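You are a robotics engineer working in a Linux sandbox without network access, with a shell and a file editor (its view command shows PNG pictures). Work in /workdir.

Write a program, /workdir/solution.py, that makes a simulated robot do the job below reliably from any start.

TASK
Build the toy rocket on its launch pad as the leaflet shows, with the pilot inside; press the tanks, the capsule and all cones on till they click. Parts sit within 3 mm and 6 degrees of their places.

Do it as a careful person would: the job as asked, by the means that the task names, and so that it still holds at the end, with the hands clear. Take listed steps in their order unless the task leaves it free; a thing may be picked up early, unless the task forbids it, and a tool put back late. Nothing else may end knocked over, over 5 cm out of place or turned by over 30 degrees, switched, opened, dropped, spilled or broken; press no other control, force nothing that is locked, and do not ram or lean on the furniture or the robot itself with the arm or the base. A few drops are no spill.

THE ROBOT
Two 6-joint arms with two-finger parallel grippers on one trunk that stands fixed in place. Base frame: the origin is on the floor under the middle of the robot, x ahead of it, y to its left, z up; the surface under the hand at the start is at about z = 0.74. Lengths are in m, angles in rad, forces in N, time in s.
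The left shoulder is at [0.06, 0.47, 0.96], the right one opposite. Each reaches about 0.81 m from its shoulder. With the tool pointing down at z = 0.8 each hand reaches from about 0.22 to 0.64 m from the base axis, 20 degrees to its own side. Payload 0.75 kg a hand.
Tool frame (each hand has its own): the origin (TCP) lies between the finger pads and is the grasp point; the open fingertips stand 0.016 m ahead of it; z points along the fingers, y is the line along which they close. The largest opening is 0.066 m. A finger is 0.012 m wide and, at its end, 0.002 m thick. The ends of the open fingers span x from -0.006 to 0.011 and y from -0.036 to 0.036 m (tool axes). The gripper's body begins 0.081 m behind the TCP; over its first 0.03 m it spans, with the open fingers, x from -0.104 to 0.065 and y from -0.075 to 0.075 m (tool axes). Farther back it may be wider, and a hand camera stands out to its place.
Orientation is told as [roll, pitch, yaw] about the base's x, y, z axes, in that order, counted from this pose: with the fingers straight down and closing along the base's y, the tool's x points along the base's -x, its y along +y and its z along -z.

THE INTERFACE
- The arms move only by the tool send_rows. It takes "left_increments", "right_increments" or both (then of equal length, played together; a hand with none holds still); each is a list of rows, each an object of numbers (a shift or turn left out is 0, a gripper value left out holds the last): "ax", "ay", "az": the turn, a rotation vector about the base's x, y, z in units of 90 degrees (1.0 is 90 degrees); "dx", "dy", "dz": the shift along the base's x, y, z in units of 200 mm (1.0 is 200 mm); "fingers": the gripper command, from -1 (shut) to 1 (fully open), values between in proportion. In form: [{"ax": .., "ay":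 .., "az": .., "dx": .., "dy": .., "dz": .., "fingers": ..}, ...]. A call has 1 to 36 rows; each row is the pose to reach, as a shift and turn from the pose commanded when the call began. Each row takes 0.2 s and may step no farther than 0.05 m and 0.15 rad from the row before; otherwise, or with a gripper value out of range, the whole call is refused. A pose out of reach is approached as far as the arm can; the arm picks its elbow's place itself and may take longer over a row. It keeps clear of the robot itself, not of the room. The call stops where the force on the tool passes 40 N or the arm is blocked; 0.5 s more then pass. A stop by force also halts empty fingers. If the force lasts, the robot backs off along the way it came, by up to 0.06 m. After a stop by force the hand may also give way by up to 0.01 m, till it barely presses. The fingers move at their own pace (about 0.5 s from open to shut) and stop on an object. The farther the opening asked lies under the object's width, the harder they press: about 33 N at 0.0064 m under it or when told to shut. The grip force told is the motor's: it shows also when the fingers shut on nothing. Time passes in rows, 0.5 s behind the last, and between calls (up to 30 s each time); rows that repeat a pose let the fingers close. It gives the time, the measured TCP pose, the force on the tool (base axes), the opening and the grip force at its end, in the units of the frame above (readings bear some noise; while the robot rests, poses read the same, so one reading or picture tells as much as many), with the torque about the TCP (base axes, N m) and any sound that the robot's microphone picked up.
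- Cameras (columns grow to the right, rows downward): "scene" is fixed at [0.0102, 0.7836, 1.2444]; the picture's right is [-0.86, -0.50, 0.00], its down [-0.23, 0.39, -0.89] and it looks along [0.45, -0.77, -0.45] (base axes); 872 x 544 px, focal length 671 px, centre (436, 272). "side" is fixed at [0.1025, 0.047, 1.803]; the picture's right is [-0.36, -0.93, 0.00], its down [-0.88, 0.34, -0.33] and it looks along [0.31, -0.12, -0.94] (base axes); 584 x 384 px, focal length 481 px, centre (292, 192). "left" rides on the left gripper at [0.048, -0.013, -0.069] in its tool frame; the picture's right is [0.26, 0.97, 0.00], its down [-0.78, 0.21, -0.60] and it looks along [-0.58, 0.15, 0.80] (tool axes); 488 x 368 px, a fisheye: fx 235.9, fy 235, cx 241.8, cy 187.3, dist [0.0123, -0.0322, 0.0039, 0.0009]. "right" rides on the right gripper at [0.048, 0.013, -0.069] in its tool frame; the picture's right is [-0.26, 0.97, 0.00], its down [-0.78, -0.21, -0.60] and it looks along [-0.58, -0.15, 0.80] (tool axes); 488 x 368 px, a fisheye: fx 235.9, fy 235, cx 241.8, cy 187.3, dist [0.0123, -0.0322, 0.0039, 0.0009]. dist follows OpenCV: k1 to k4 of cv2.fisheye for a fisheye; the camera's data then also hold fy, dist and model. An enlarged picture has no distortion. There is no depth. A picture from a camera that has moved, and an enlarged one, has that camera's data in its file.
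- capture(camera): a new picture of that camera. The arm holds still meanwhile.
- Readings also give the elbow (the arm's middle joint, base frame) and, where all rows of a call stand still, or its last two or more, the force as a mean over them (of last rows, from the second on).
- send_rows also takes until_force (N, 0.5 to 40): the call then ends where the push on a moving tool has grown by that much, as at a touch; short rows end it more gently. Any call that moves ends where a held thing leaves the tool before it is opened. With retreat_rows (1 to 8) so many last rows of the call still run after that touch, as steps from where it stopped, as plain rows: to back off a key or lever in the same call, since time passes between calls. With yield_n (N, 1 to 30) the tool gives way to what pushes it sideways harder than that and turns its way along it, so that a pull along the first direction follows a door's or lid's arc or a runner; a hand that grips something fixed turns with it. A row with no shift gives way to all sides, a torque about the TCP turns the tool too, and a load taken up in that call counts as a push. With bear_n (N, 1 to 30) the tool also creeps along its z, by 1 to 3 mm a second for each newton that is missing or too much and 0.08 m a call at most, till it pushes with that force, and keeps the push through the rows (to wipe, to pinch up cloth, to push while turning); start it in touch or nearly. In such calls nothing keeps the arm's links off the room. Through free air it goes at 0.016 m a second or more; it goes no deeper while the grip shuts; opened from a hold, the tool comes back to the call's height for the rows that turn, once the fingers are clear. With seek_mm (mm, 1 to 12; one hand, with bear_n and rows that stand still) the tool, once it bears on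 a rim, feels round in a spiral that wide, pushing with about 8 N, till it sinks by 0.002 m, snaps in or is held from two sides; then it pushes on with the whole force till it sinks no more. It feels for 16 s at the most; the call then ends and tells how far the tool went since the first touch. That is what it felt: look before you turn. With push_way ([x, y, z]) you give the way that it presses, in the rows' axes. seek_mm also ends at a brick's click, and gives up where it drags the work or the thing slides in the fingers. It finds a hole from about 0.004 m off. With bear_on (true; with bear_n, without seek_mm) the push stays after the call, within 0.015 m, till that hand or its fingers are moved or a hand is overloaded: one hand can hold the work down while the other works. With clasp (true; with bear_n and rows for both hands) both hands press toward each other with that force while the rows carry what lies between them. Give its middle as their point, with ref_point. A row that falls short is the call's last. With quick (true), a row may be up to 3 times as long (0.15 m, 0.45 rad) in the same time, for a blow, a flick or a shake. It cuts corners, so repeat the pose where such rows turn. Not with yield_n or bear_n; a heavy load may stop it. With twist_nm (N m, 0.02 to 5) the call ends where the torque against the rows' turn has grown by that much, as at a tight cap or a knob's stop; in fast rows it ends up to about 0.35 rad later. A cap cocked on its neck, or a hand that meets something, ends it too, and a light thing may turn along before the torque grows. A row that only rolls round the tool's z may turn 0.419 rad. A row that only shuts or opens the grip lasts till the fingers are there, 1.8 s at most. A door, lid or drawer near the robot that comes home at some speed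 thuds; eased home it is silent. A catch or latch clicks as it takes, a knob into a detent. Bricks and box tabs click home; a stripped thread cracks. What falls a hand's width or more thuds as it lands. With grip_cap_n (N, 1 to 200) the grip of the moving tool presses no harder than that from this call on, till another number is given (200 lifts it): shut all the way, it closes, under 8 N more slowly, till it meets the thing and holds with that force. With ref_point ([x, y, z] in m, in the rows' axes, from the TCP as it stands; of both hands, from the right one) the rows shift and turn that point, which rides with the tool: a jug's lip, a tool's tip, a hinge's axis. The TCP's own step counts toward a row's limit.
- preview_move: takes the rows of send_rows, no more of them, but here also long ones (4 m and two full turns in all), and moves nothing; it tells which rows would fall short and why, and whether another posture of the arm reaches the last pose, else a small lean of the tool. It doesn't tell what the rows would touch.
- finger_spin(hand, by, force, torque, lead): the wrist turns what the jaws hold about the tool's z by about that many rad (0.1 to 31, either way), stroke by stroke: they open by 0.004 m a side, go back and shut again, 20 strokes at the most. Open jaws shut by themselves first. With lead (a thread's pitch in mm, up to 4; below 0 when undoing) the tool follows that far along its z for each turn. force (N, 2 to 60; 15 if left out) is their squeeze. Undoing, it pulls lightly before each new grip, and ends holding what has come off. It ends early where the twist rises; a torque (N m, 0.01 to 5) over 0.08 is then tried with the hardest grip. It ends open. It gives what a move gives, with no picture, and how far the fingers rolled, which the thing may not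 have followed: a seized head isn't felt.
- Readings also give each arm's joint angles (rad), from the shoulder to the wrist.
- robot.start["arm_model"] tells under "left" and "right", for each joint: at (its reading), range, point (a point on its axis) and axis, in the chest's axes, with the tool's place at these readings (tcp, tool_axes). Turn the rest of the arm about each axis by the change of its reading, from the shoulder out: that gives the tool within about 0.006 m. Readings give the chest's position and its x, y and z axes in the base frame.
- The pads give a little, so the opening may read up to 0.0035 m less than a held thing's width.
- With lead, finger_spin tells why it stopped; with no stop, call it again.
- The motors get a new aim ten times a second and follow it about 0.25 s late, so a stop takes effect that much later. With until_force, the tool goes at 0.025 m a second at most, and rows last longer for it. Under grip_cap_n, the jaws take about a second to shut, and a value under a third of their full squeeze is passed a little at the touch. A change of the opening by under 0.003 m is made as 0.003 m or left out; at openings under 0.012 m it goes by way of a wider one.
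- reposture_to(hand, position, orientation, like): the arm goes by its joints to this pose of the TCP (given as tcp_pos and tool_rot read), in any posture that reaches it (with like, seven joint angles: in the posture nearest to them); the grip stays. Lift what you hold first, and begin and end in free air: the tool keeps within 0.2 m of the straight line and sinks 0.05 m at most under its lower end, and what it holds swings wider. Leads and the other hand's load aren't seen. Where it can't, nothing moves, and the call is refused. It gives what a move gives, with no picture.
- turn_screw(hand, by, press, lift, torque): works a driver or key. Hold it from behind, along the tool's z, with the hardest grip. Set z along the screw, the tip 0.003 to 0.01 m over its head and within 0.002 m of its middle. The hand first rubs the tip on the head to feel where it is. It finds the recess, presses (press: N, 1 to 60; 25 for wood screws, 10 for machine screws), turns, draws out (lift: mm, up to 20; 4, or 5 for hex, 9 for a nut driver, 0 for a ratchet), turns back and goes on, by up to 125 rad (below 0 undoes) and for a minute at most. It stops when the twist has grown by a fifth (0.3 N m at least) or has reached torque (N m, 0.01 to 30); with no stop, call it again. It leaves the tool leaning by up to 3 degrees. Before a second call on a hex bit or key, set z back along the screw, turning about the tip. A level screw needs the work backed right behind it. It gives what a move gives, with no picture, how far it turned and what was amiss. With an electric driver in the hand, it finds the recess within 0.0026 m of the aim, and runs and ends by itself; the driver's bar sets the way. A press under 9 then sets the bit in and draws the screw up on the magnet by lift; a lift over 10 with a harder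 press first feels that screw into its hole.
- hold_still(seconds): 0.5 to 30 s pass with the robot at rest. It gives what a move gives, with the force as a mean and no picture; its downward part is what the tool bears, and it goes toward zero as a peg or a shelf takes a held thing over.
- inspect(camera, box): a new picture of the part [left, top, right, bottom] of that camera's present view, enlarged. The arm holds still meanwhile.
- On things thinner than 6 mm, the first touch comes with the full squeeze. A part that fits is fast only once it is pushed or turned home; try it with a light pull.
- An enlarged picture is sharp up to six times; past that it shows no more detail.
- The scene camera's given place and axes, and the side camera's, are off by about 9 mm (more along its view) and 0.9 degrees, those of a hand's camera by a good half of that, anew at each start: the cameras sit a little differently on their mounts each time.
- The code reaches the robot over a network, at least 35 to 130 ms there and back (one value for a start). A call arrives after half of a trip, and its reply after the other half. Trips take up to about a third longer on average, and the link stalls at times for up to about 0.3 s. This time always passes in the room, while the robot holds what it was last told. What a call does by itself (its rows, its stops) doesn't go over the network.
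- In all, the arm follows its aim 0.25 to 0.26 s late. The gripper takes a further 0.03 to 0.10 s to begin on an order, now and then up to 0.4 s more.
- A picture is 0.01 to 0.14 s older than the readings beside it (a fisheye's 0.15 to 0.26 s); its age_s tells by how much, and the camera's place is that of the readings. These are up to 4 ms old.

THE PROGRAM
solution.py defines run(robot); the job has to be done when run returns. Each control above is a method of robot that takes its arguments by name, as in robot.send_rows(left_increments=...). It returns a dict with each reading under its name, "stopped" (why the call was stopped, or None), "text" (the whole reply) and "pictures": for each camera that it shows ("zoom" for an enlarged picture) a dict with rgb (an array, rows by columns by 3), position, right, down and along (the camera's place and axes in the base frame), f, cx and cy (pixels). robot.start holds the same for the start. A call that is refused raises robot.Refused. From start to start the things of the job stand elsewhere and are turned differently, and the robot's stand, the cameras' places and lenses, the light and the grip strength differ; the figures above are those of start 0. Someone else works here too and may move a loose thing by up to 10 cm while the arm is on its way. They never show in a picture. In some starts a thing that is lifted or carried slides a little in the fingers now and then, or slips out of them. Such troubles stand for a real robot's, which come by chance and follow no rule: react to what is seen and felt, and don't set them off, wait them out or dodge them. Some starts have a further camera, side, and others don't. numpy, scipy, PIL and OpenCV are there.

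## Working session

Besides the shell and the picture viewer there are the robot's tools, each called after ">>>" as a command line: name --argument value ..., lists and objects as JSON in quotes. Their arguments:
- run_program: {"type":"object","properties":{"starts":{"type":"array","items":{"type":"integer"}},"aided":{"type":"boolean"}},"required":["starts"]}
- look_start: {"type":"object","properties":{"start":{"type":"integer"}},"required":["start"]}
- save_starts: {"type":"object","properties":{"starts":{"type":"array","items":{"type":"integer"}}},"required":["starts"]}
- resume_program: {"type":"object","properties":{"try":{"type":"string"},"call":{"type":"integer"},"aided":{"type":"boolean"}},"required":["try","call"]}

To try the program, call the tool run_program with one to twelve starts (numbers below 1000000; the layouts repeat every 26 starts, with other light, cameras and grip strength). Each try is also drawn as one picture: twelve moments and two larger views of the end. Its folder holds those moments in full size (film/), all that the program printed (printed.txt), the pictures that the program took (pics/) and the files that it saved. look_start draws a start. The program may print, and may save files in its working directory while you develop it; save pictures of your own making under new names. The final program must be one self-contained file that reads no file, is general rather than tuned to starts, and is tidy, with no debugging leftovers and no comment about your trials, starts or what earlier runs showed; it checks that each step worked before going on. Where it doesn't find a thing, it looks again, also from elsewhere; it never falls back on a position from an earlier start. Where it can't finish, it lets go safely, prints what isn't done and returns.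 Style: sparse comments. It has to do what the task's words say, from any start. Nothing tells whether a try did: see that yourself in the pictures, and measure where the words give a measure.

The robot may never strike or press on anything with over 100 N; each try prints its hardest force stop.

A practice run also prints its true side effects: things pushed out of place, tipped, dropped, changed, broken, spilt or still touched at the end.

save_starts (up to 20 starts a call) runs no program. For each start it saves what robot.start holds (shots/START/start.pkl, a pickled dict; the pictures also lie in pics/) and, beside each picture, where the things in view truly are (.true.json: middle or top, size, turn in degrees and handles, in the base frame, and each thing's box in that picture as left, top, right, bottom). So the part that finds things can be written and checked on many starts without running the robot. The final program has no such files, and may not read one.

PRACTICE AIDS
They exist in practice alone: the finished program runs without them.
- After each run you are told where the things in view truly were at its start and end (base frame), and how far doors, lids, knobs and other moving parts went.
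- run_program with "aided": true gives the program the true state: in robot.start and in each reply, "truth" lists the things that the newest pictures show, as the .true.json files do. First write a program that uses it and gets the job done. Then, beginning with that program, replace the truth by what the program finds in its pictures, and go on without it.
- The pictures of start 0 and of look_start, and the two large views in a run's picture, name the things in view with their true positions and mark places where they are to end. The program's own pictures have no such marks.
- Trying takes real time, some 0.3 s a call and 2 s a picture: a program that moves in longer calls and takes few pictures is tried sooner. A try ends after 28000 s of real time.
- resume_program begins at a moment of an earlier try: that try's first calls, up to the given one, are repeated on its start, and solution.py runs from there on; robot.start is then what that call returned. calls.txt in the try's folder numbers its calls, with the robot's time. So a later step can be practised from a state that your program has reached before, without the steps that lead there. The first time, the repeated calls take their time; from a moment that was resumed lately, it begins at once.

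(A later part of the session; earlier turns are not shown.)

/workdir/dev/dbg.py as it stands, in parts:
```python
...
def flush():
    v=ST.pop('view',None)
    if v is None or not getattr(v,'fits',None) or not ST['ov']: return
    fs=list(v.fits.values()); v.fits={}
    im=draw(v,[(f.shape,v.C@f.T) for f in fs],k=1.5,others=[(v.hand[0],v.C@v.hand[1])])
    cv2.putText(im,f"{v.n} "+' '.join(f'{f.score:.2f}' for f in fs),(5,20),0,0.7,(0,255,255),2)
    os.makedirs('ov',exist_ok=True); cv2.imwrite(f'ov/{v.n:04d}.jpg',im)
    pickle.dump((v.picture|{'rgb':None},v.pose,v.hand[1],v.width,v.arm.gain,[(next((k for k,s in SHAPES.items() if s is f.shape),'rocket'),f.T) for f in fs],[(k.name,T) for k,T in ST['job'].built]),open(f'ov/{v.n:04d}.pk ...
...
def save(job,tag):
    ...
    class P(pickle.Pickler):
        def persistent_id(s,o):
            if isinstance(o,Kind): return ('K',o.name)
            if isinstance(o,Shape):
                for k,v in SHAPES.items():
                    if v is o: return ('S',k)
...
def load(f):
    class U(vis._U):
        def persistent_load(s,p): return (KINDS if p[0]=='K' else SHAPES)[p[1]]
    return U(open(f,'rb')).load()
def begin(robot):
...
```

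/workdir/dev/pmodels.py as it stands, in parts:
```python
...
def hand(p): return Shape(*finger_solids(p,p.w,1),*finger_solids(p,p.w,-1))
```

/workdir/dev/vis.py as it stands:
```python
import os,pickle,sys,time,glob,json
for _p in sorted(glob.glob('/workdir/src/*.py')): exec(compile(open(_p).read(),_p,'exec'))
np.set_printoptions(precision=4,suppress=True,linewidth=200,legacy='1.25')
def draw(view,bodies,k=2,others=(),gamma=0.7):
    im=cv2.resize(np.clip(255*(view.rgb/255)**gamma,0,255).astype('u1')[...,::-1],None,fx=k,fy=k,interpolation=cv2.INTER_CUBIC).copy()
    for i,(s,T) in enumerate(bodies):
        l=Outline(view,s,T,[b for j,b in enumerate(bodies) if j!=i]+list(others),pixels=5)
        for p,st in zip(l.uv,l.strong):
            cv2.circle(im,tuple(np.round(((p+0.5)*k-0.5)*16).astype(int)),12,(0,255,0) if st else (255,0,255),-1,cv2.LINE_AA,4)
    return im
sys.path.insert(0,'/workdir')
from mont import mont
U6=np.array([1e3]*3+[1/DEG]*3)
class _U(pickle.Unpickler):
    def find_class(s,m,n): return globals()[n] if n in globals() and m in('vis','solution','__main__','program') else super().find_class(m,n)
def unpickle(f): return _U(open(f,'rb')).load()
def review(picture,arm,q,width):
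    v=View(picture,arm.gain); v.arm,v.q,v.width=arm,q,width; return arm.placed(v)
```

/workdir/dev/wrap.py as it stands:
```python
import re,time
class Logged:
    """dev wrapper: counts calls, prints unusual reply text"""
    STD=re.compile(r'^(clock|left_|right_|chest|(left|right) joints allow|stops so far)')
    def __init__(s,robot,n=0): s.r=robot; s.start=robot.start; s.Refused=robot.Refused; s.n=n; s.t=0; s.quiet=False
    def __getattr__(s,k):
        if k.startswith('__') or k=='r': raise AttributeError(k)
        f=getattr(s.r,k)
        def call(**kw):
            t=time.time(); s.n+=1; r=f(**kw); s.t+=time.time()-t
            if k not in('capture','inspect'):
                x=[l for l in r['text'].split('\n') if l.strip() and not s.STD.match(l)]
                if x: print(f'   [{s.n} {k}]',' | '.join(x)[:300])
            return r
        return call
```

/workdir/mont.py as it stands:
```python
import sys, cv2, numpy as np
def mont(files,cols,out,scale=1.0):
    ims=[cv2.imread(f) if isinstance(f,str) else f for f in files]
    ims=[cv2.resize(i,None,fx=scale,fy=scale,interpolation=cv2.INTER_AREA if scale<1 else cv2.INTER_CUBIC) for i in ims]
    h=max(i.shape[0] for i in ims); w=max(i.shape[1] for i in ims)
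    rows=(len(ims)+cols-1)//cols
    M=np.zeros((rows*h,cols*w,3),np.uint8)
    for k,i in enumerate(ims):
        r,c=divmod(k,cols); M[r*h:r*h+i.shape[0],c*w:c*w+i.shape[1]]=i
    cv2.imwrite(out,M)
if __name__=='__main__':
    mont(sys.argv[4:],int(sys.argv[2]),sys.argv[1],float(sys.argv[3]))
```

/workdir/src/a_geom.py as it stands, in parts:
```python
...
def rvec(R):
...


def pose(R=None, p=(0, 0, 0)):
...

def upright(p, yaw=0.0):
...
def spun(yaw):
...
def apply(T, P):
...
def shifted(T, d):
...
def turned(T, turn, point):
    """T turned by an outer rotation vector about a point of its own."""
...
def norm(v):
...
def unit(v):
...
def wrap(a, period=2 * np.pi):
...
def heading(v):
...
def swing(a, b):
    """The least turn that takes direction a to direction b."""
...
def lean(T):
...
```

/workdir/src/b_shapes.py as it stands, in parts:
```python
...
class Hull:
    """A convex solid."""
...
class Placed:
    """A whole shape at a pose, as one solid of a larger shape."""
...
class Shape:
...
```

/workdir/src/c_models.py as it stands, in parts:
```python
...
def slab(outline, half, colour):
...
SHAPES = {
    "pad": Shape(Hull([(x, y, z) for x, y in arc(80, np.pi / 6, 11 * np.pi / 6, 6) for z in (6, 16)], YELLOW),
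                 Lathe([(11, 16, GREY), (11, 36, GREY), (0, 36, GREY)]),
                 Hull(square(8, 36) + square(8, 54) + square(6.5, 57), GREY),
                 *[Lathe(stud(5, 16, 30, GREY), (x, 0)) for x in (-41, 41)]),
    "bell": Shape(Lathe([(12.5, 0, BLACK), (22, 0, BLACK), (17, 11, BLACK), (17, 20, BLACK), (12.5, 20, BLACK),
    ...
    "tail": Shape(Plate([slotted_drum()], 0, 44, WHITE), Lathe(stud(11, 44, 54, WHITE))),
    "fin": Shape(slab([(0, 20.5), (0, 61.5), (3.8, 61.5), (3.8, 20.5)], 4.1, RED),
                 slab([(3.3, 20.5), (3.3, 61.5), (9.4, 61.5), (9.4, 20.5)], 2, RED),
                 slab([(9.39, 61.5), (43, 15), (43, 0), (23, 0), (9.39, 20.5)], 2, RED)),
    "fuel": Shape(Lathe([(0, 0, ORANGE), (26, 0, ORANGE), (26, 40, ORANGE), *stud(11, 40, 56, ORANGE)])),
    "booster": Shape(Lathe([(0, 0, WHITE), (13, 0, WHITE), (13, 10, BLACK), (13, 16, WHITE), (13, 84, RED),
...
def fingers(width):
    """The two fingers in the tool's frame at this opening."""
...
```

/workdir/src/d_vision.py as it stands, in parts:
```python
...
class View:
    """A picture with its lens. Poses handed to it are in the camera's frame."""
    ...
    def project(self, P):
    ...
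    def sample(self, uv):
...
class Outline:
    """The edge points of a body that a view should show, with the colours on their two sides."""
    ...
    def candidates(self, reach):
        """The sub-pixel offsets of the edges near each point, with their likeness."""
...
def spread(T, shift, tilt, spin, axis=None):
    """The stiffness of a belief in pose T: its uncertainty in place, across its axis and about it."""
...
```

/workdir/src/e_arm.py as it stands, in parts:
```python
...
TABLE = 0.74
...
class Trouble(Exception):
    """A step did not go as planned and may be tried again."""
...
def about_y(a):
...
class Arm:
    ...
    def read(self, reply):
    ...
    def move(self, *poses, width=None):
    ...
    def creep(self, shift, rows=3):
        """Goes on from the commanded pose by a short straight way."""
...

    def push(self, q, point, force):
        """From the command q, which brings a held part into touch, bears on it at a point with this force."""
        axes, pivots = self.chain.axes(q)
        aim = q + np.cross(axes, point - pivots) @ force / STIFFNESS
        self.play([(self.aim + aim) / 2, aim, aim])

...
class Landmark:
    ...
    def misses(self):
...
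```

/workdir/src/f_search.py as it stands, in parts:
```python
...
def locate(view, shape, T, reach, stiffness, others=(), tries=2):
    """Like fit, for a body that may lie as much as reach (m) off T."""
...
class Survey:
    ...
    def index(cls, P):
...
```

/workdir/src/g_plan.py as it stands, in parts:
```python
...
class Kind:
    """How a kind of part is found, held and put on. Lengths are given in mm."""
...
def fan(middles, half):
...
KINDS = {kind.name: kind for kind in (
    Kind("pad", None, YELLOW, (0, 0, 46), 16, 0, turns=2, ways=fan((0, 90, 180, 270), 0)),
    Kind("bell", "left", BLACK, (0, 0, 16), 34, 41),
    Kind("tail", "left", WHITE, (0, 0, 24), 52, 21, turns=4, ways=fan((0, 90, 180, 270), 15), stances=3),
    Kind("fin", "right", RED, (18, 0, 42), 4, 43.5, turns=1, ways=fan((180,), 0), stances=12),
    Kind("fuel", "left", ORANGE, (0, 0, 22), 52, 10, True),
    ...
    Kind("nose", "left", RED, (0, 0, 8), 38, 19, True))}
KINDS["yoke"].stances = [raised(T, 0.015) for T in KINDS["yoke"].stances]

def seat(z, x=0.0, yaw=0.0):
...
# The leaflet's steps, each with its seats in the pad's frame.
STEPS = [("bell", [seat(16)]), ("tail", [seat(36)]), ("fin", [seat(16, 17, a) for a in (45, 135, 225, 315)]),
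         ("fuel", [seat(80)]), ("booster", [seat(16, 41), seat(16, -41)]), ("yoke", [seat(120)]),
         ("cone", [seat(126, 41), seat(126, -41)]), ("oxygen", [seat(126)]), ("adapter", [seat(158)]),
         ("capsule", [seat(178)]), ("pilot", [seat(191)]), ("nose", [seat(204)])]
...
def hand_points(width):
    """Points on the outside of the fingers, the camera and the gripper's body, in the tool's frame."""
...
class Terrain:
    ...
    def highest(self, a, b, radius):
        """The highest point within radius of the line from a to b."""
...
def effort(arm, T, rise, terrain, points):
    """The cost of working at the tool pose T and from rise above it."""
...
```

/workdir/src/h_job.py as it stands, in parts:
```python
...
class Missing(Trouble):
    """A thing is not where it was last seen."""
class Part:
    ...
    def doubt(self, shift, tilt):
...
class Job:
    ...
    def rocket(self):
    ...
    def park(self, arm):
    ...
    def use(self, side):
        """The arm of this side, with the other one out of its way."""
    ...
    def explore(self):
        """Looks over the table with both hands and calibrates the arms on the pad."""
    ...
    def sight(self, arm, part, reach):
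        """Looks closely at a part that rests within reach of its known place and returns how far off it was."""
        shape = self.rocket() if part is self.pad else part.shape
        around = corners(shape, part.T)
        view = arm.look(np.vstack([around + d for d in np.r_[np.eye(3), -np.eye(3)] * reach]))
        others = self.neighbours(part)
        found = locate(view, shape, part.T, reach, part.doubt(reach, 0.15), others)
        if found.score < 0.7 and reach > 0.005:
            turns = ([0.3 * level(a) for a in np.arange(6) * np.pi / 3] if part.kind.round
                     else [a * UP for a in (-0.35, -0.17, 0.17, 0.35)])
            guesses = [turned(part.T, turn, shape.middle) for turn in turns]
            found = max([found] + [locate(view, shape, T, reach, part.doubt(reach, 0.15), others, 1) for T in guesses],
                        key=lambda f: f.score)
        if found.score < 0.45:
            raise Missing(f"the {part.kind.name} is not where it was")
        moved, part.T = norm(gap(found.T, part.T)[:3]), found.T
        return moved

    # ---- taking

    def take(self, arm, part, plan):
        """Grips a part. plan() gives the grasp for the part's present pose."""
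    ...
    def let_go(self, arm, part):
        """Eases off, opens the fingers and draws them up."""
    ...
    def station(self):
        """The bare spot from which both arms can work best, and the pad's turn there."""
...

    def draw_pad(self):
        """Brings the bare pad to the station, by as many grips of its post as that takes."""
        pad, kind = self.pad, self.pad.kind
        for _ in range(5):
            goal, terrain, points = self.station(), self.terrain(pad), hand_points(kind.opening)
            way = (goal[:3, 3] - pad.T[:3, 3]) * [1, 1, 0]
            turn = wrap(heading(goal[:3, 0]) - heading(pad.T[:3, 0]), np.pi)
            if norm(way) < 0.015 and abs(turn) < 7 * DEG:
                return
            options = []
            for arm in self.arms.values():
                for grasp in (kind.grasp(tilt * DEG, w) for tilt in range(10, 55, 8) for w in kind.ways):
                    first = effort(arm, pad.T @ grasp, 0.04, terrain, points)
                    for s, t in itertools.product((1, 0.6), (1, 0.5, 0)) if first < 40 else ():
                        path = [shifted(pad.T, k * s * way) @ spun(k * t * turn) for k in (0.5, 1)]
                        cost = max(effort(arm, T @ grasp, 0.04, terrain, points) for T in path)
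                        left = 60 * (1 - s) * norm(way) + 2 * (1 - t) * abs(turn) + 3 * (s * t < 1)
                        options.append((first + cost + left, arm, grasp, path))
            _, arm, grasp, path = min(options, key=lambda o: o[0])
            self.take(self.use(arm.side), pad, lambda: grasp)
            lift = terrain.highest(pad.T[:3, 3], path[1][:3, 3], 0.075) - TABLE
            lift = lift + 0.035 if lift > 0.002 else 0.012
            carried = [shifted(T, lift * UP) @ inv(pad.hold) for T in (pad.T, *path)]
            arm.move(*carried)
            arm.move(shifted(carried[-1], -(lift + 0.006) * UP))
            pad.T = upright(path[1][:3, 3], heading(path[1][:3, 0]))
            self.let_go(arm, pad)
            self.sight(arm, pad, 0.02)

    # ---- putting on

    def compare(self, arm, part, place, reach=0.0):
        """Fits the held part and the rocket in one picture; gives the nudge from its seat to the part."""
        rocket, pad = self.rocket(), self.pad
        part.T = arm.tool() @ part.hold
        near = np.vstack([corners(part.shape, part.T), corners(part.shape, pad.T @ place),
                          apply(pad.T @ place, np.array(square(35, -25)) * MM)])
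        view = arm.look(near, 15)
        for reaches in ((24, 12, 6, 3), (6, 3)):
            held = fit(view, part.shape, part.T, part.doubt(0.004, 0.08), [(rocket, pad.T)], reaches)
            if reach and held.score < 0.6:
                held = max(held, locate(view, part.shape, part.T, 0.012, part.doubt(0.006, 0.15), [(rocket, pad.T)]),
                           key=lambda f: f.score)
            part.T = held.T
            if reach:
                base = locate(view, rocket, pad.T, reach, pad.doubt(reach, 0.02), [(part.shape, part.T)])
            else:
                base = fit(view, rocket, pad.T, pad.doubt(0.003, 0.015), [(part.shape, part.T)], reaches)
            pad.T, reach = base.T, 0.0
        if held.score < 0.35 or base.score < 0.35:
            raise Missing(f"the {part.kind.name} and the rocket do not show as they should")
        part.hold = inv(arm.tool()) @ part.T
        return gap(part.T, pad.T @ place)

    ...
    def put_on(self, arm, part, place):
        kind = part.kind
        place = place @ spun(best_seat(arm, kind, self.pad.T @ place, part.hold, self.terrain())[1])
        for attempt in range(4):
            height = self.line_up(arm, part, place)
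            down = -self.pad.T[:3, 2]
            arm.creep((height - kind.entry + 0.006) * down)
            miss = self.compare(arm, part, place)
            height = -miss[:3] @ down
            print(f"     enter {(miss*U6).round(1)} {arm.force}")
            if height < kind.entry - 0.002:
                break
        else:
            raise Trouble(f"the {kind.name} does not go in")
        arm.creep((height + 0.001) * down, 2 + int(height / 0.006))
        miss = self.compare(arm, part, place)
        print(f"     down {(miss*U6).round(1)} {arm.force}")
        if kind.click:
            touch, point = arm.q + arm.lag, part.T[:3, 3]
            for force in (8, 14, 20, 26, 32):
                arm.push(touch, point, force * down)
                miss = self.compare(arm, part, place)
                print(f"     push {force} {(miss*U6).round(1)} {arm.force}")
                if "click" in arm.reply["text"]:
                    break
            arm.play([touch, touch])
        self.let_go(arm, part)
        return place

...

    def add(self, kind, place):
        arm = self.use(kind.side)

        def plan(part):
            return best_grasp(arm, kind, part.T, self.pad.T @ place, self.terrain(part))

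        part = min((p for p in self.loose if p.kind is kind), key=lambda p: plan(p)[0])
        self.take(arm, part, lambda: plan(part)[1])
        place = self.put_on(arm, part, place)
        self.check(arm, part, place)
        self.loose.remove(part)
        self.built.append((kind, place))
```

View /workdir/v/a.png

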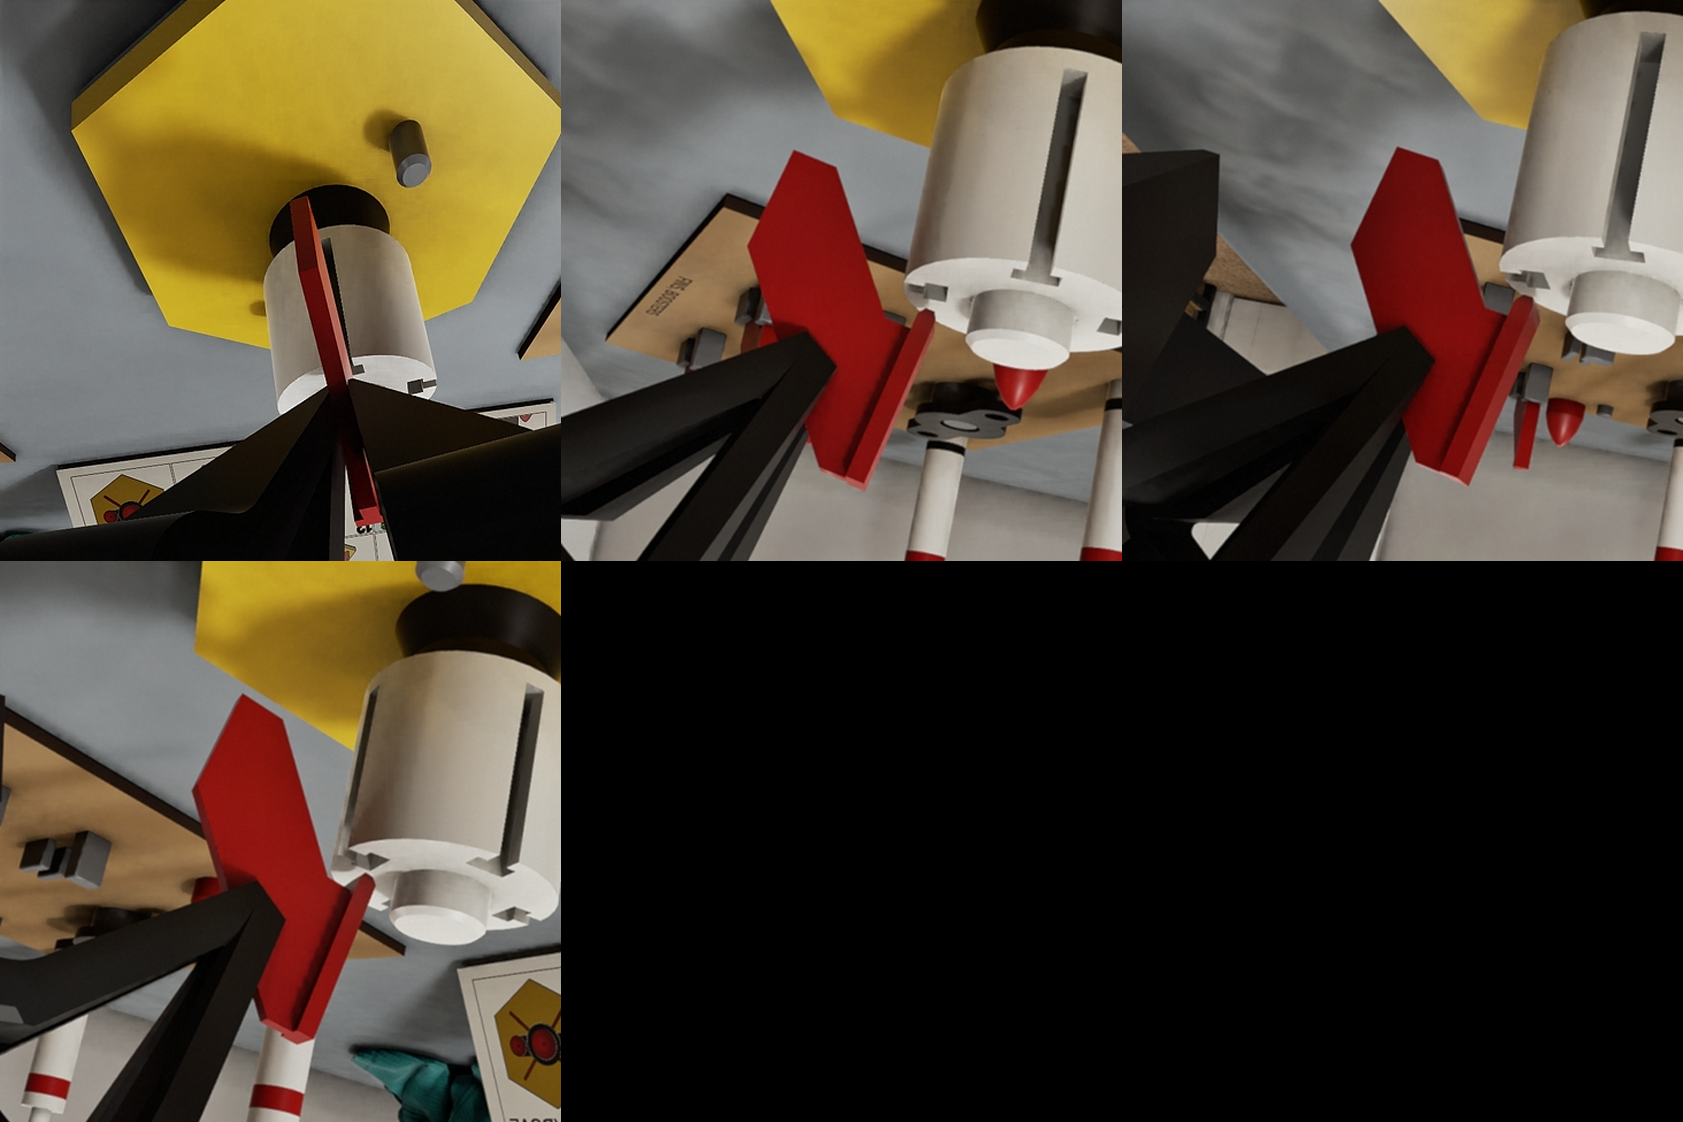

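```bash
cd /workdir; cat > dev/t_fin.py <<'EOF'
from dbg import *
job=load('/workdir/runs/013_start3/ck_124.pkl'); L=unpickle('/workdir/runs/018_start3/fin.pkl'); ims=[]
a=job.arms['left']
for pic,P,tool in L:
    v=View(pic,a.gain); v.pose=P; v.C=inv(P); v.hand=(fingers(OPEN),tool)
    f=locate(v,job.rocket(),job.pad.T,0.01,spread(job.pad.T,.01,.02,.02)); print(f.score,gap(f.T,job.pad.T)*U6)
    F=f.T@seat(16,17,45)
    x,z=np.meshgrid(np.arange(-12,50,1/8),np.arange(115,10,-1/8))
    side=np.sign(apply(inv(F),P[:3,3])[1])
    uv=v.project(apply(v.C@F,np.stack([x,x*0+2*side,z],-1).reshape(-1,3)*MM)).reshape(*x.shape,2)
    im=np.clip(v.sample(uv)*1.2,0,255).astype('u1')[...,::-1].copy()
    for gx in range(-10,50,10): cv2.line(im,((gx+12)*8,0),((gx+12)*8,900),(255,255,0),1); cv2.putText(im,str(gx),((gx+12)*8+2,12),0,.45,(0,255,255))
    for gz in range(20,115,10): cv2.line(im,(0,(115-gz)*8),(600,(115-gz)*8),(255,255,0),1); cv2.putText(im,str(gz),(0,(115-gz)*8-2),0,.45,(0,255,255))
    ims.append(im); print(apply(inv(F),P[:3,3])*1e3)
mont(ims,3,'/workdir/v/a.png')
EOF
cd dev; python t_fin.py
```

```text
0.6687673290835011 [ 0.3013 -0.9526  1.5537 -0.0545 -0.1753  0.4929]
[  -3.8591 -208.2522  138.3545]
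0.7375422101512382 [ 0.0198 -1.3916  1.2216 -0.0669 -0.1423  0.4377]
[ -43.9051 -182.6156  128.5409]
0.639081277007042 [ 0.3488 -0.0475  0.1377  0.0111 -0.0543  0.2838]
[  84.1302 -186.3658  146.4187]
```

View /workdir/v/a.png

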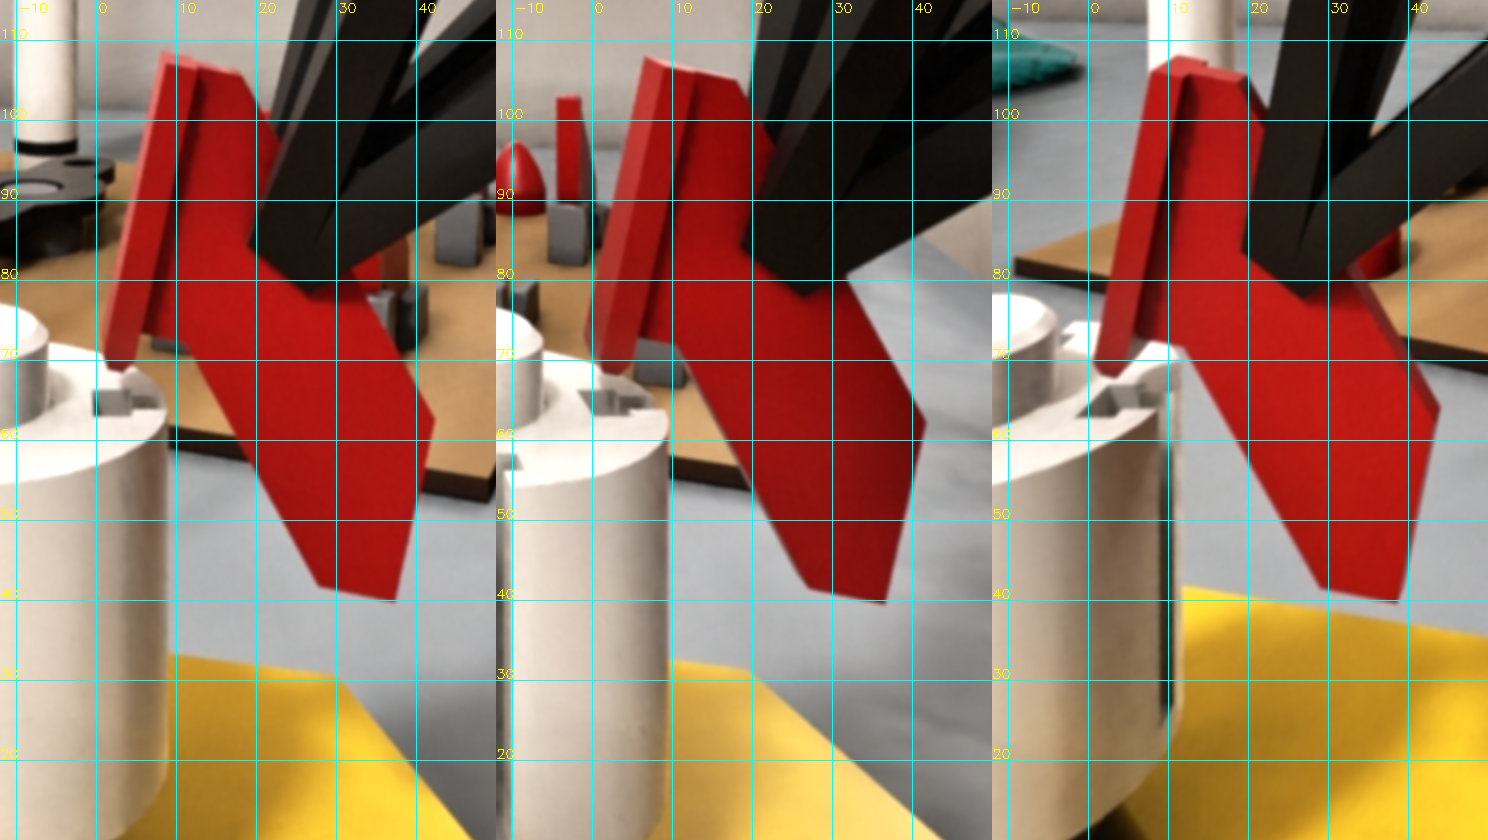

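```bash
cd /workdir; cat > dev/t_fin2.py <<'EOF'
from dbg import *
job=load('/workdir/runs/013_start3/ck_124.pkl'); L=unpickle('/workdir/runs/018_start3/fin.pkl'); ims=[]
a=job.arms['left']
P0=dict(top=61.5,x1=10,knee=23.6,foot=33,pit=26.5,tip=21.0,rw=4.1,rx=4,tw=2.5,t0=0.8,t1=3.2,half=2,sh=25.5)
def model(p):
    g=type('P',(),p)
    return Shape(Hull([(x,y,z) for x in(0,g.rx) for y in(-g.rw,g.rw) for z in(g.sh,g.top)]+[(x,y,g.tip) for x in(g.t0,g.t1) for y in(-g.tw,g.tw)],RED),
      slab([(g.rx-.5,g.pit),(g.rx-.5,g.top),(g.x1,g.top),(43,g.knee),(g.x1,g.pit)][:3]+[(g.x1,g.pit)],g.half,RED),
      slab([(g.x1-.01,g.top),(43,g.knee),(43,0),(g.foot,0),(g.x1-.01,g.pit)],g.half,RED))
V=[]
for pic,P,tool in L:
    v=View(pic,a.gain); v.pose=P; v.C=inv(P); v.hand=(fingers(OPEN),tool)
    f=locate(v,job.rocket(),job.pad.T,0.01,spread(job.pad.T,.01,.02,.02))
    F=f.T@seat(16,17,45)@pose(about_y(12*DEG),np.array([-4.5,0,48.7])*MM); V.append([v,F,f.T])
def refit(m):
    for e in V: f=fit(e[0],m,e[1],spread(e[1],.004,.05,.05),reaches=(12,6,3)); e[1]=f.T
    return [round(f.score,2)]
p=dict(P0)
def total(p):
    m=model(p); s=0
    for v,F,_ in V:
        l=Outline(v,m,v.C@F,(),3.0); o,lk=l.candidates(3); s+=(l.weight@(lk*np.exp(-.5*(o/.8)**2)).max(1))*l.step-0.35*l.weight.sum()*l.step
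    return s
for it in range(4):
    refit(model(p))
    for k in p:
        if k=='half': continue
        c=[(total({**p,k:p[k]+d}),d) for d in np.array([-2,-1,0,1,2])*0.4/(1+it)]; p[k]=round(p[k]+max(c)[1],2)
    print(p)
for v,F,S in V:
    print(gap(inv(S@seat(16,17,45))@F,np.eye(4))*U6); ims.append(draw(v,[(model(p),v.C@F)],k=2.5)[300:1150,250:950])
mont(ims,3,'/workdir/v/a.png',0.8)
EOF
cd dev; python t_fin2.py
```

```text
{'top': 61.5, 'x1': 10.0, 'knee': 23.6, 'foot': 33.0, 'pit': 26.9, 'tip': 21.8, 'rw': 4.1, 'rx': 4.0, 'tw': 2.5, 't0': 0.8, 't1': 2.8, 'half': 2, 'sh': 24.7}
{'top': 61.5, 'x1': 10.0, 'knee': 23.8, 'foot': 33.0, 'pit': 27.1, 'tip': 21.8, 'rw': 4.3, 'rx': 4.0, 'tw': 2.5, 't0': 1.0, 't1': 2.8, 'half': 2, 'sh': 24.3}
{'top': 61.5, 'x1': 10.0, 'knee': 23.8, 'foot': 33.0, 'pit': 27.1, 'tip': 21.93, 'rw': 4.43, 'rx': 4.0, 'tw': 2.37, 't0': 1.13, 't1': 2.93, 'half': 2, 'sh': 24.17}
{'top': 61.5, 'x1': 10.0, 'knee': 23.8, 'foot': 33.0, 'pit': 27.1, 'tip': 21.93, 'rw': 4.43, 'rx': 4.0, 'tw': 2.37, 't0': 1.23, 't1': 2.83, 'half': 2, 'sh': 24.17}
[-4.2338  1.853  47.5234  2.0469 11.9317  0.7258]
[-4.156   2.9816 46.8222  2.5859 11.7655 -0.0455]
[-4.3411  2.1095 46.4403  1.6638 11.9817  2.0657]
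```

View /workdir/v/a.png

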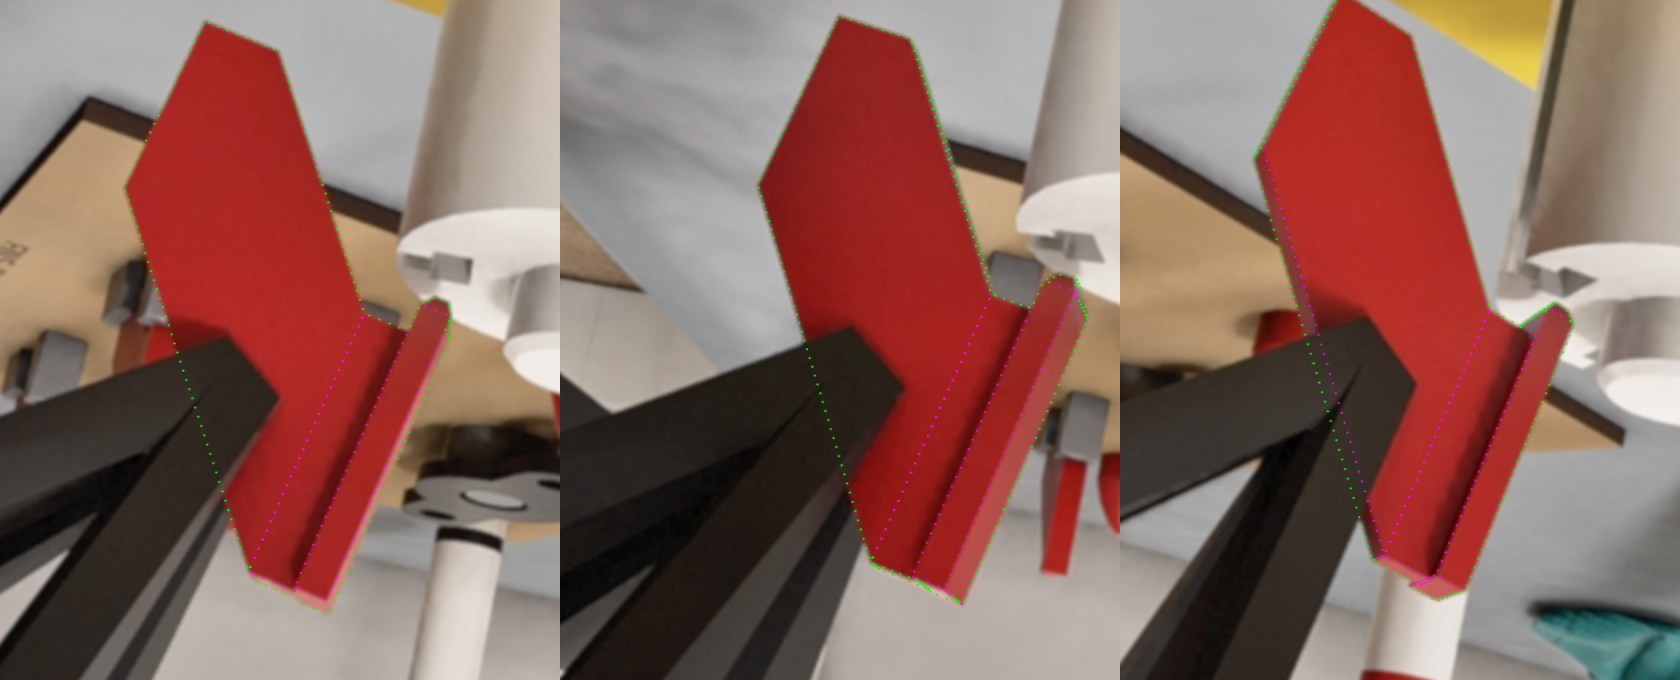

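```bash
cd /workdir; python - <<'EOF'
p='src/c_models.py'; s=open(p).read()
old=s[s.index('    "fin": Shape('):s.index('    "fuel": Shape(')]
s=s.replace(old,'''    "fin": Shape(Hull([(x, y, z) for x in (0, 4) for y in (-4.4, 4.4) for z in (24.3, 61.5)]
                      + [(x, y, 22) for x in (1.2, 2.8) for y in (-2.4, 2.4)], RED),
                 slab([(3.5, 27), (3.5, 61.5), (10, 61.5), (10, 27)], 2, RED),
                 slab([(9.99, 61.5), (43, 23.8), (43, 0), (33, 0), (9.99, 27)], 2, RED)),
''')
open(p,'w').write(s)
p='src/g_plan.py'; s=open(p).read()
s=s.replace('(18, 0, 42), 4, 43.5','(17, 0, 43), 4, 41').replace('seat(16, 17, a)','seat(17, 17, a)')
open(p,'w').write(s)
EOF
cat >> dev/dbg.py <<'EOF'
def reload_view(run,n):
    pic,P,tool,w,gain,fits,built=unpickle(f'/workdir/runs/{run}/ov/{n:04d}.pkl')
    f=glob.glob(f'/workdir/runs/{run}/pics/{n:03d}_*.png') 
    if not f:
        fs=sorted(glob.glob(f'/workdir/runs/{run}/pics/*.json'),key=lambda f:norm(np.array(json.load(open(f))['position'])-pic['position'])+abs(json.load(open(f))['f']-pic['f'])); f=[fs[0][:-4]+'png']
    pic['rgb']=cv2.imread(f[0])[...,::-1].copy(); v=View(pic,gain); v.pose=P; v.C=inv(P); v.hand=(fingers(w),tool); v.width=w
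    rocket=Shape(Placed(SHAPES['pad'],np.eye(4)),*(Placed(SHAPES[k],T) for k,T in built))
    return v,dict(fits),rocket
EOF
ls runs/016_start3/pics | head -8; cat > dev/t_x.py <<'EOF'
from dbg import *
import dbg
def rv(n):
    import shutil
    return reload_view('016_start3',n)
for n in (131,133,135):
    v,F,R=rv(n); T=upright(F['fin'][:3,3],heading(F['fin'][:3,0]))
    f=locate(v,SHAPES['fin'],T,0.008,spread(T,.004,.15,.15)); print(n,round(f.score,2),gap(f.T,T)*U6,np.sqrt(np.diag(np.linalg.inv(f.info)))*U6)
for n in (139,141,143,145,147,149,151):
    v,F,R=rv(n); S=F['rocket']@seat(16,17,45); out=[]
    for a in (0,6,12):
        T=turned(F['fin'],F['fin'][:3,1]*a*DEG,np.array([.018,0,.042]))
        f=fit(v,SHAPES['fin'],T,spread(T,.004,.15,.15),[(R,F['rocket'])],(24,12,6,3)); out.append((round(f.score,2),(gap(inv(v.hand[1])@f.T,inv(v.hand[1])@F['fin'])*U6).round(1)[[0,2,4]],(gap(inv(S)@f.T,np.eye(4))*U6).round(1)))
    print(n,*[f'{o[0]} {o[2]}' for o in out])
EOF
cd dev; python t_x.py
```

```text
149_zoom.json
149_zoom.png
153_zoom.json
153_zoom.png
155_zoom.json
155_zoom.png
157_zoom.json
157_zoom.png
131 0.55 [-0.6224 -2.4464 -2.7001 -2.5673  0.4016 -1.4969] [0.1041 0.1832 0.5941 0.4797 0.2402 0.1011]
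133 0.63 [-0.1743 -0.717  -3.2547 -0.7443 -0.0013 -1.2449] [0.0851 0.1564 0.157  0.3008 0.1429 0.081 ]
135 0.63 [-0.1852 -1.0026 -2.82   -0.7211 -0.0506 -1.2398] [0.0858 0.1619 0.1439 0.2977 0.1407 0.0805]
139 0.68 [ 0.7  3.1 55.   0.8 -6.4  0.1] 0.68 [ 0.7  3.1 55.   0.8 -6.3  0.1] 0.66 [-0.3  3.1 55.1  0.9 -5.3  0.3]
141 0.69 [ 0.1  1.  47.8  0.5  0.2 -0.6] 0.69 [ 0.1  1.  47.8  0.5  0.3 -0.6] 0.67 [-0.7  1.  48.   0.6  1.3 -0.5]
143 0.67 [ 0.6  0.4 49.8  0.4  2.2  0.3] 0.67 [ 0.5  0.4 49.8  0.5  2.3  0.3] 0.68 [ 0.5  0.4 49.9  0.5  2.4  0.3]
145 0.68 [-0.9  1.1 48.5  1.   5.8  0.1] 0.68 [-1.   1.1 48.5  1.   5.9  0.1] 0.68 [-1.   1.1 48.5  1.   6.   0.1]
147 0.7 [-2.7 -0.8 51.3  1.2  7.2  0.5] 0.7 [-2.7 -0.8 51.3  1.2  7.3  0.5] 0.7 [-2.8 -0.8 51.4  1.2  7.4  0.5]
149 0.05 [ 3.8  1.2 49.5  1.3 -1.6 -2.1] 0.04 [-0.8  1.5 50.2  0.5  6.1 -4.4] 0.04 [-5.6  1.  53.6 -1.9  8.3 -4.6]
151 0.69 [-1.4  0.1 47.6  0.8  5.6  0.3] 0.68 [-3.1  0.  48.8  1.1 10.7  0.8] 0.69 [-3.8  0.  49.1  1.2 11.5  0.9]
```

```bash
cd /workdir; python - <<'EOF'
p='src/h_job.py'; s=open(p).read()
s=s.replace('''        if found.score < 0.45:
            raise Missing(f"the {part.kind.name} is not where it was")
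''','''        if found.score < 0.45:
            raise Missing(f"the {part.kind.name} is not where it was")
        if not part.kind.round and lean(found.T) < 5 * DEG:
            T = turned(found.T, rvec(swing(found.T[:3, 2], UP)), shape.middle)
            found = fit(view, shape, T, spread(T, 0.004, 0.003, 0.05), others, (6, 3))
''')
old=s[s.index("    def draw_pad(self):"):s.index("    # ---- putting on")]
s=s.replace(old,'''    def move_pad(self, goal, period):
        """Brings the pad to a pose, by as many grips of its post or of the tail as that takes."""
        pad = self.pad
        pad.kind = kind = KINDS["pad"] if not self.built else TAIL_ON_PAD
        for _ in range(6):
            terrain, points = self.terrain(pad), hand_points(kind.opening)
            way = (goal[:3, 3] - pad.T[:3, 3]) * [1, 1, 0]
            turn = wrap(heading(goal[:3, 0]) - heading(pad.T[:3, 0]), period)
            if norm(way) < 0.015 and abs(turn) < 7 * DEG:
                return
            options = []
            for arm in self.arms.values():
                for grasp in (kind.grasp(tilt * DEG, w) for tilt in range(10, 55, 8) for w in kind.ways):
                    first = effort(arm, pad.T @ grasp, 0.04, terrain, points)
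                    for s, t in itertools.product((1, 0.6), (1, 0.5, 0)) if first < 40 else ():
                        path = [shifted(pad.T, k * s * way) @ spun(k * t * turn) for k in np.arange(1, 7) / 6]
                        cost = max(effort(arm, T @ grasp, 0.04, terrain, points) for T in path[1::2])
                        left = 60 * (1 - s) * norm(way) + 3 * (1 - t) * abs(turn) + 3 * (s * t < 1)
                        options.append((first + cost + left, arm, grasp, path))
            _, arm, grasp, path = min(options, key=lambda o: o[0])
            self.take(self.use(arm.side), pad, lambda: grasp)
            lift = terrain.highest(pad.T[:3, 3], path[-1][:3, 3], 0.075) - TABLE
            lift = lift + 0.035 if lift > 0.002 and not self.built else 0.006
            carried = [shifted(T, lift * UP) @ inv(pad.hold) for T in (pad.T, *path)]
            arm.move(*carried, shifted(carried[-1], -(lift + 0.004) * UP))
            pad.T = upright(path[-1][:3, 3], heading(path[-1][:3, 0]))
            self.let_go(arm, pad)
            self.sight(arm, pad, 0.02)

''')
s=s.replace('''            held = fit(view, part.shape, part.T, part.doubt(0.004, 0.08), [(rocket, pad.T)], reaches)
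            if reach and held.score < 0.6:
                held = max(held, locate(view, part.shape, part.T, 0.012, part.doubt(0.006, 0.15), [(rocket, pad.T)]),
                           key=lambda f: f.score)
''','''            held = fit(view, part.shape, part.T, part.doubt(0.002, 0.02), [(rocket, pad.T)], (6, 3))
            if reaches[0] > 6:
                moved = locate(view, part.shape, part.T, 0.008, part.doubt(0.006, 0.15), [(rocket, pad.T)])
                held = moved if moved.score > held.score + 0.03 else held
''')
old=s[s.index("            arm.creep((height - kind.entry + 0.006) * down)"):s.index("        if kind.click:")]
s=s.replace(old,'''            arm.sink((height - kind.entry + 0.006) * down)
            miss = self.compare(arm, part, place)
            height = -miss[:3] @ down
            print(f"     enter {(miss*U6).round(1)} {arm.force}")
            if height < kind.entry - 0.003:
                break
        else:
            raise Trouble(f"the {kind.name} does not go in")
        arm.sink((height + 0.001) * down)
        miss = self.compare(arm, part, place)
        print(f"     down {(miss*U6).round(1)} {arm.force}")
''')
s=s.replace('''                miss = self.compare(arm, part, place)
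                print(f"     push''','''                miss = self.compare(arm, part, place)
                print(f"     push''')
s=s.replace('''    def add(self, kind, place):
        arm = self.use(kind.side)
''','''    def facing(self, place):
        """How squarely a fin's slot faces the right shoulder."""
        return unit(self.arms["right"].chain.shoulder - self.pad.T[:3, 3]) @ (self.pad.T @ place)[:3, 0]

    def add(self, kind, seats):
        seats = [T for T in seats if not any(k is kind and norm((T - S)[:3, 3]) < MM for k, S in self.built)]
        place = max(seats, key=self.facing)
        if kind.name == "fin" and self.facing(place) < 0.3:
            self.move_pad(self.pad.T @ spun(np.pi), 2 * np.pi)
        arm = self.use(kind.side)
''')
open(p,'w').write(s)
p='src/g_plan.py'; s=open(p).read()
s=s.replace('''KINDS["yoke"].stances''','''TAIL_ON_PAD = Kind("pad", None, YELLOW, (0, 0, 68), 52, 0, turns=2, ways=fan((0, 90, 180, 270), 0))
TAIL_ON_PAD.top = 0.09
KINDS["yoke"].stances''',1)
s=s.replace("YELLOW, (0, 0, 46), 16","YELLOW, (0, 0, 44), 16")
open(p,'w').write(s)
p='src/e_arm.py'; s=open(p).read()
s=s.replace('''    def push(self''','''    def sink(self, shift):
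        """Creeps on in short steps and ends early where something holds the hand back."""
        start, steps = self.tool()[:3, 3], int(norm(shift) / 0.007) + 1
        for k in range(1, steps + 1):
            self.creep(shift / steps, 2)
            if (start + shift * k / steps - self.tool()[:3, 3]) @ unit(shift) > 0.003:
                break

    def push(self''')
open(p,'w').write(s)
p='dev/dbg.py'; s=open(p).read()
s=s.replace("if isinstance(o,Kind): return ('K',o.name)","if isinstance(o,Kind): return ('K',o.name)")
open(p,'w').write(s)
EOF
cat > solution.py <<'EOF'
import sys; sys.path.insert(0,'/workdir/dev')
from dbg import *
def run(robot):
    job,fresh=begin(robot)
    try:
        if fresh:
            job.explore()
            print(job.pad.T[:3,3],heading(job.pad.T[:3,0])/DEG,(np.array(job.marks[0].misses())*1e3).round(1))
            print([(p.kind.name,(p.T[:2,3]*1e3).round().astype(int).tolist()) for p in job.loose])
            save(job,'explored')
        if not job.built:
            job.move_pad(job.station(),np.pi); print(job.pad.T[:3,3],heading(job.pad.T[:3,0])/DEG); save(job,'pad')
        todo=[(KINDS[n],ss) for n,ss in STEPS for s in ss][len(job.built):]
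        for kind,s in todo:
            job.add(kind,s); save(job,kind.name)
        for a in job.arms.values(): job.park(a)
    except Exception: print(traceback.format_exc()[-700:])
    flush()
EOF
cp solution.py dev/main.py
```

```text
(no output)
```

>>> resume_program --try "013_start3" --call 124

```text
start 3: the program ran to its end; ended at 250 s after 26 calls; force stops 0; side effects: none; picture: runs/019_start3/film.png
truly, at the start (base frame, m): launch pad middle [0.394, -0.096, 0.768], turned -73.0 degrees; engine bell middle [0.27, 0.284, 0.755], turned 154.0 degrees; tail section middle [0.322, 0.217, 0.773], turned -90.0 degrees; rocket fin middle [0.334, -0.291, 0.777], turned -107.0 degrees; rocket fin middle [0.298, -0.406, 0.777], turned -107.0 degrees; rocket fin middle [0.383, -0.307, 0.777], turned -107.0 degrees; rocket fin middle [0.347, -0.421, 0.777], turned -107.0 degrees; side booster middle [0.517, -0.308, 0.805], turned -107.0 degrees; side booster middle [0.457, -0.499, 0.805], turned -107.0 degrees; booster yoke middle [0.447, -0.391, 0.763], turned -107.0 degrees; toy pilot middle [0.464, 0.122, 0.762], turned 157.0 degrees; fuel tank middle [0.322, 0.129, 0.774], turned -90.0 degrees; booster cone middle [0.454, -0.289, 0.761], turned -107.0 degrees; booster cone middle [0.368, -0.49, 0.761], turned 138.0 degrees; oxygen tank middle [0.511, 0.342, 0.767], turned -12.0 degrees; adapter cone middle [0.436, 0.274, 0.761], turned -16.0 degrees
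truly, at the end (base frame, m): launch pad middle [0.398, -0.036, 0.768], turned -37.0 degrees; engine bell middle [0.398, -0.037, 0.766], turned -37.0 degrees; tail section middle [0.398, -0.036, 0.803], turned -37.0 degrees; rocket fin middle [0.332, -0.291, 0.777], turned -107.0 degrees; rocket fin middle [0.297, -0.406, 0.777], turned -107.0 degrees; rocket fin middle [0.36, -0.041, 0.788], turned -172.0 degrees; rocket fin middle [0.347, -0.421, 0.777], turned -107.0 degrees; side booster middle [0.516, -0.308, 0.805], turned -107.0 degrees; side booster middle [0.457, -0.499, 0.805], turned -107.0 degrees; booster yoke middle [0.446, -0.391, 0.763], turned -107.0 degrees; toy pilot middle [0.462, 0.122, 0.762], turned 156.0 degrees; fuel tank middle [0.32, 0.13, 0.774], turned -90.0 degrees; booster cone middle [0.452, -0.288, 0.761], turned -107.0 degrees; booster cone middle [0.367, -0.49, 0.761], turned 138.0 degrees; oxygen tank middle [0.51, 0.342, 0.767], turned -12.0 degrees; adapter cone middle [0.435, 0.275, 0.761], turned -16.0 degrees
     line 0 [ 0.9 -2.5 56.1 -0.1 -0.   0.1]
     line 1 [-0.2  0.5 46.2  0.1  0.  -0.2]
     line 2 [-0.4 -0.3 45.2 -0.  -0.1 -0.1]
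     enter [ 0.7 -0.6 35.9  0.1 -0.5  0.1] [-1.7 -0.9  4.8]
     down [ 1.   0.1 20.6  0.4 -0.6  0. ] [-2.3 -1.7  7.2]
     check [-0.6 -0.3  2.9 -0.2 -0.3 -0.3]
Traceback (most recent call last):
  File "solution.py", line 15, in run
    job.add(kind,s); save(job,kind.name)
    ~~~~~~~^^^^^^^^
  File "/workdir/src/h_job.py", line 372, in add
    self.check(arm, part, place)
    ~~~~~~~~~~^^^^^^^^^^^^^^^^^^
  File "/workdir/src/h_job.py", line 353, in check
    raise Trouble(f"the {part.kind.name} does not sit right")
vis.Trouble: the fin does not sit right
```

```bash
cd /workdir; python mont.py v/a.png 3 0.75 $(ls runs/019_start3/ov/*.jpg | tail -3)
```

```text
(no output)
```

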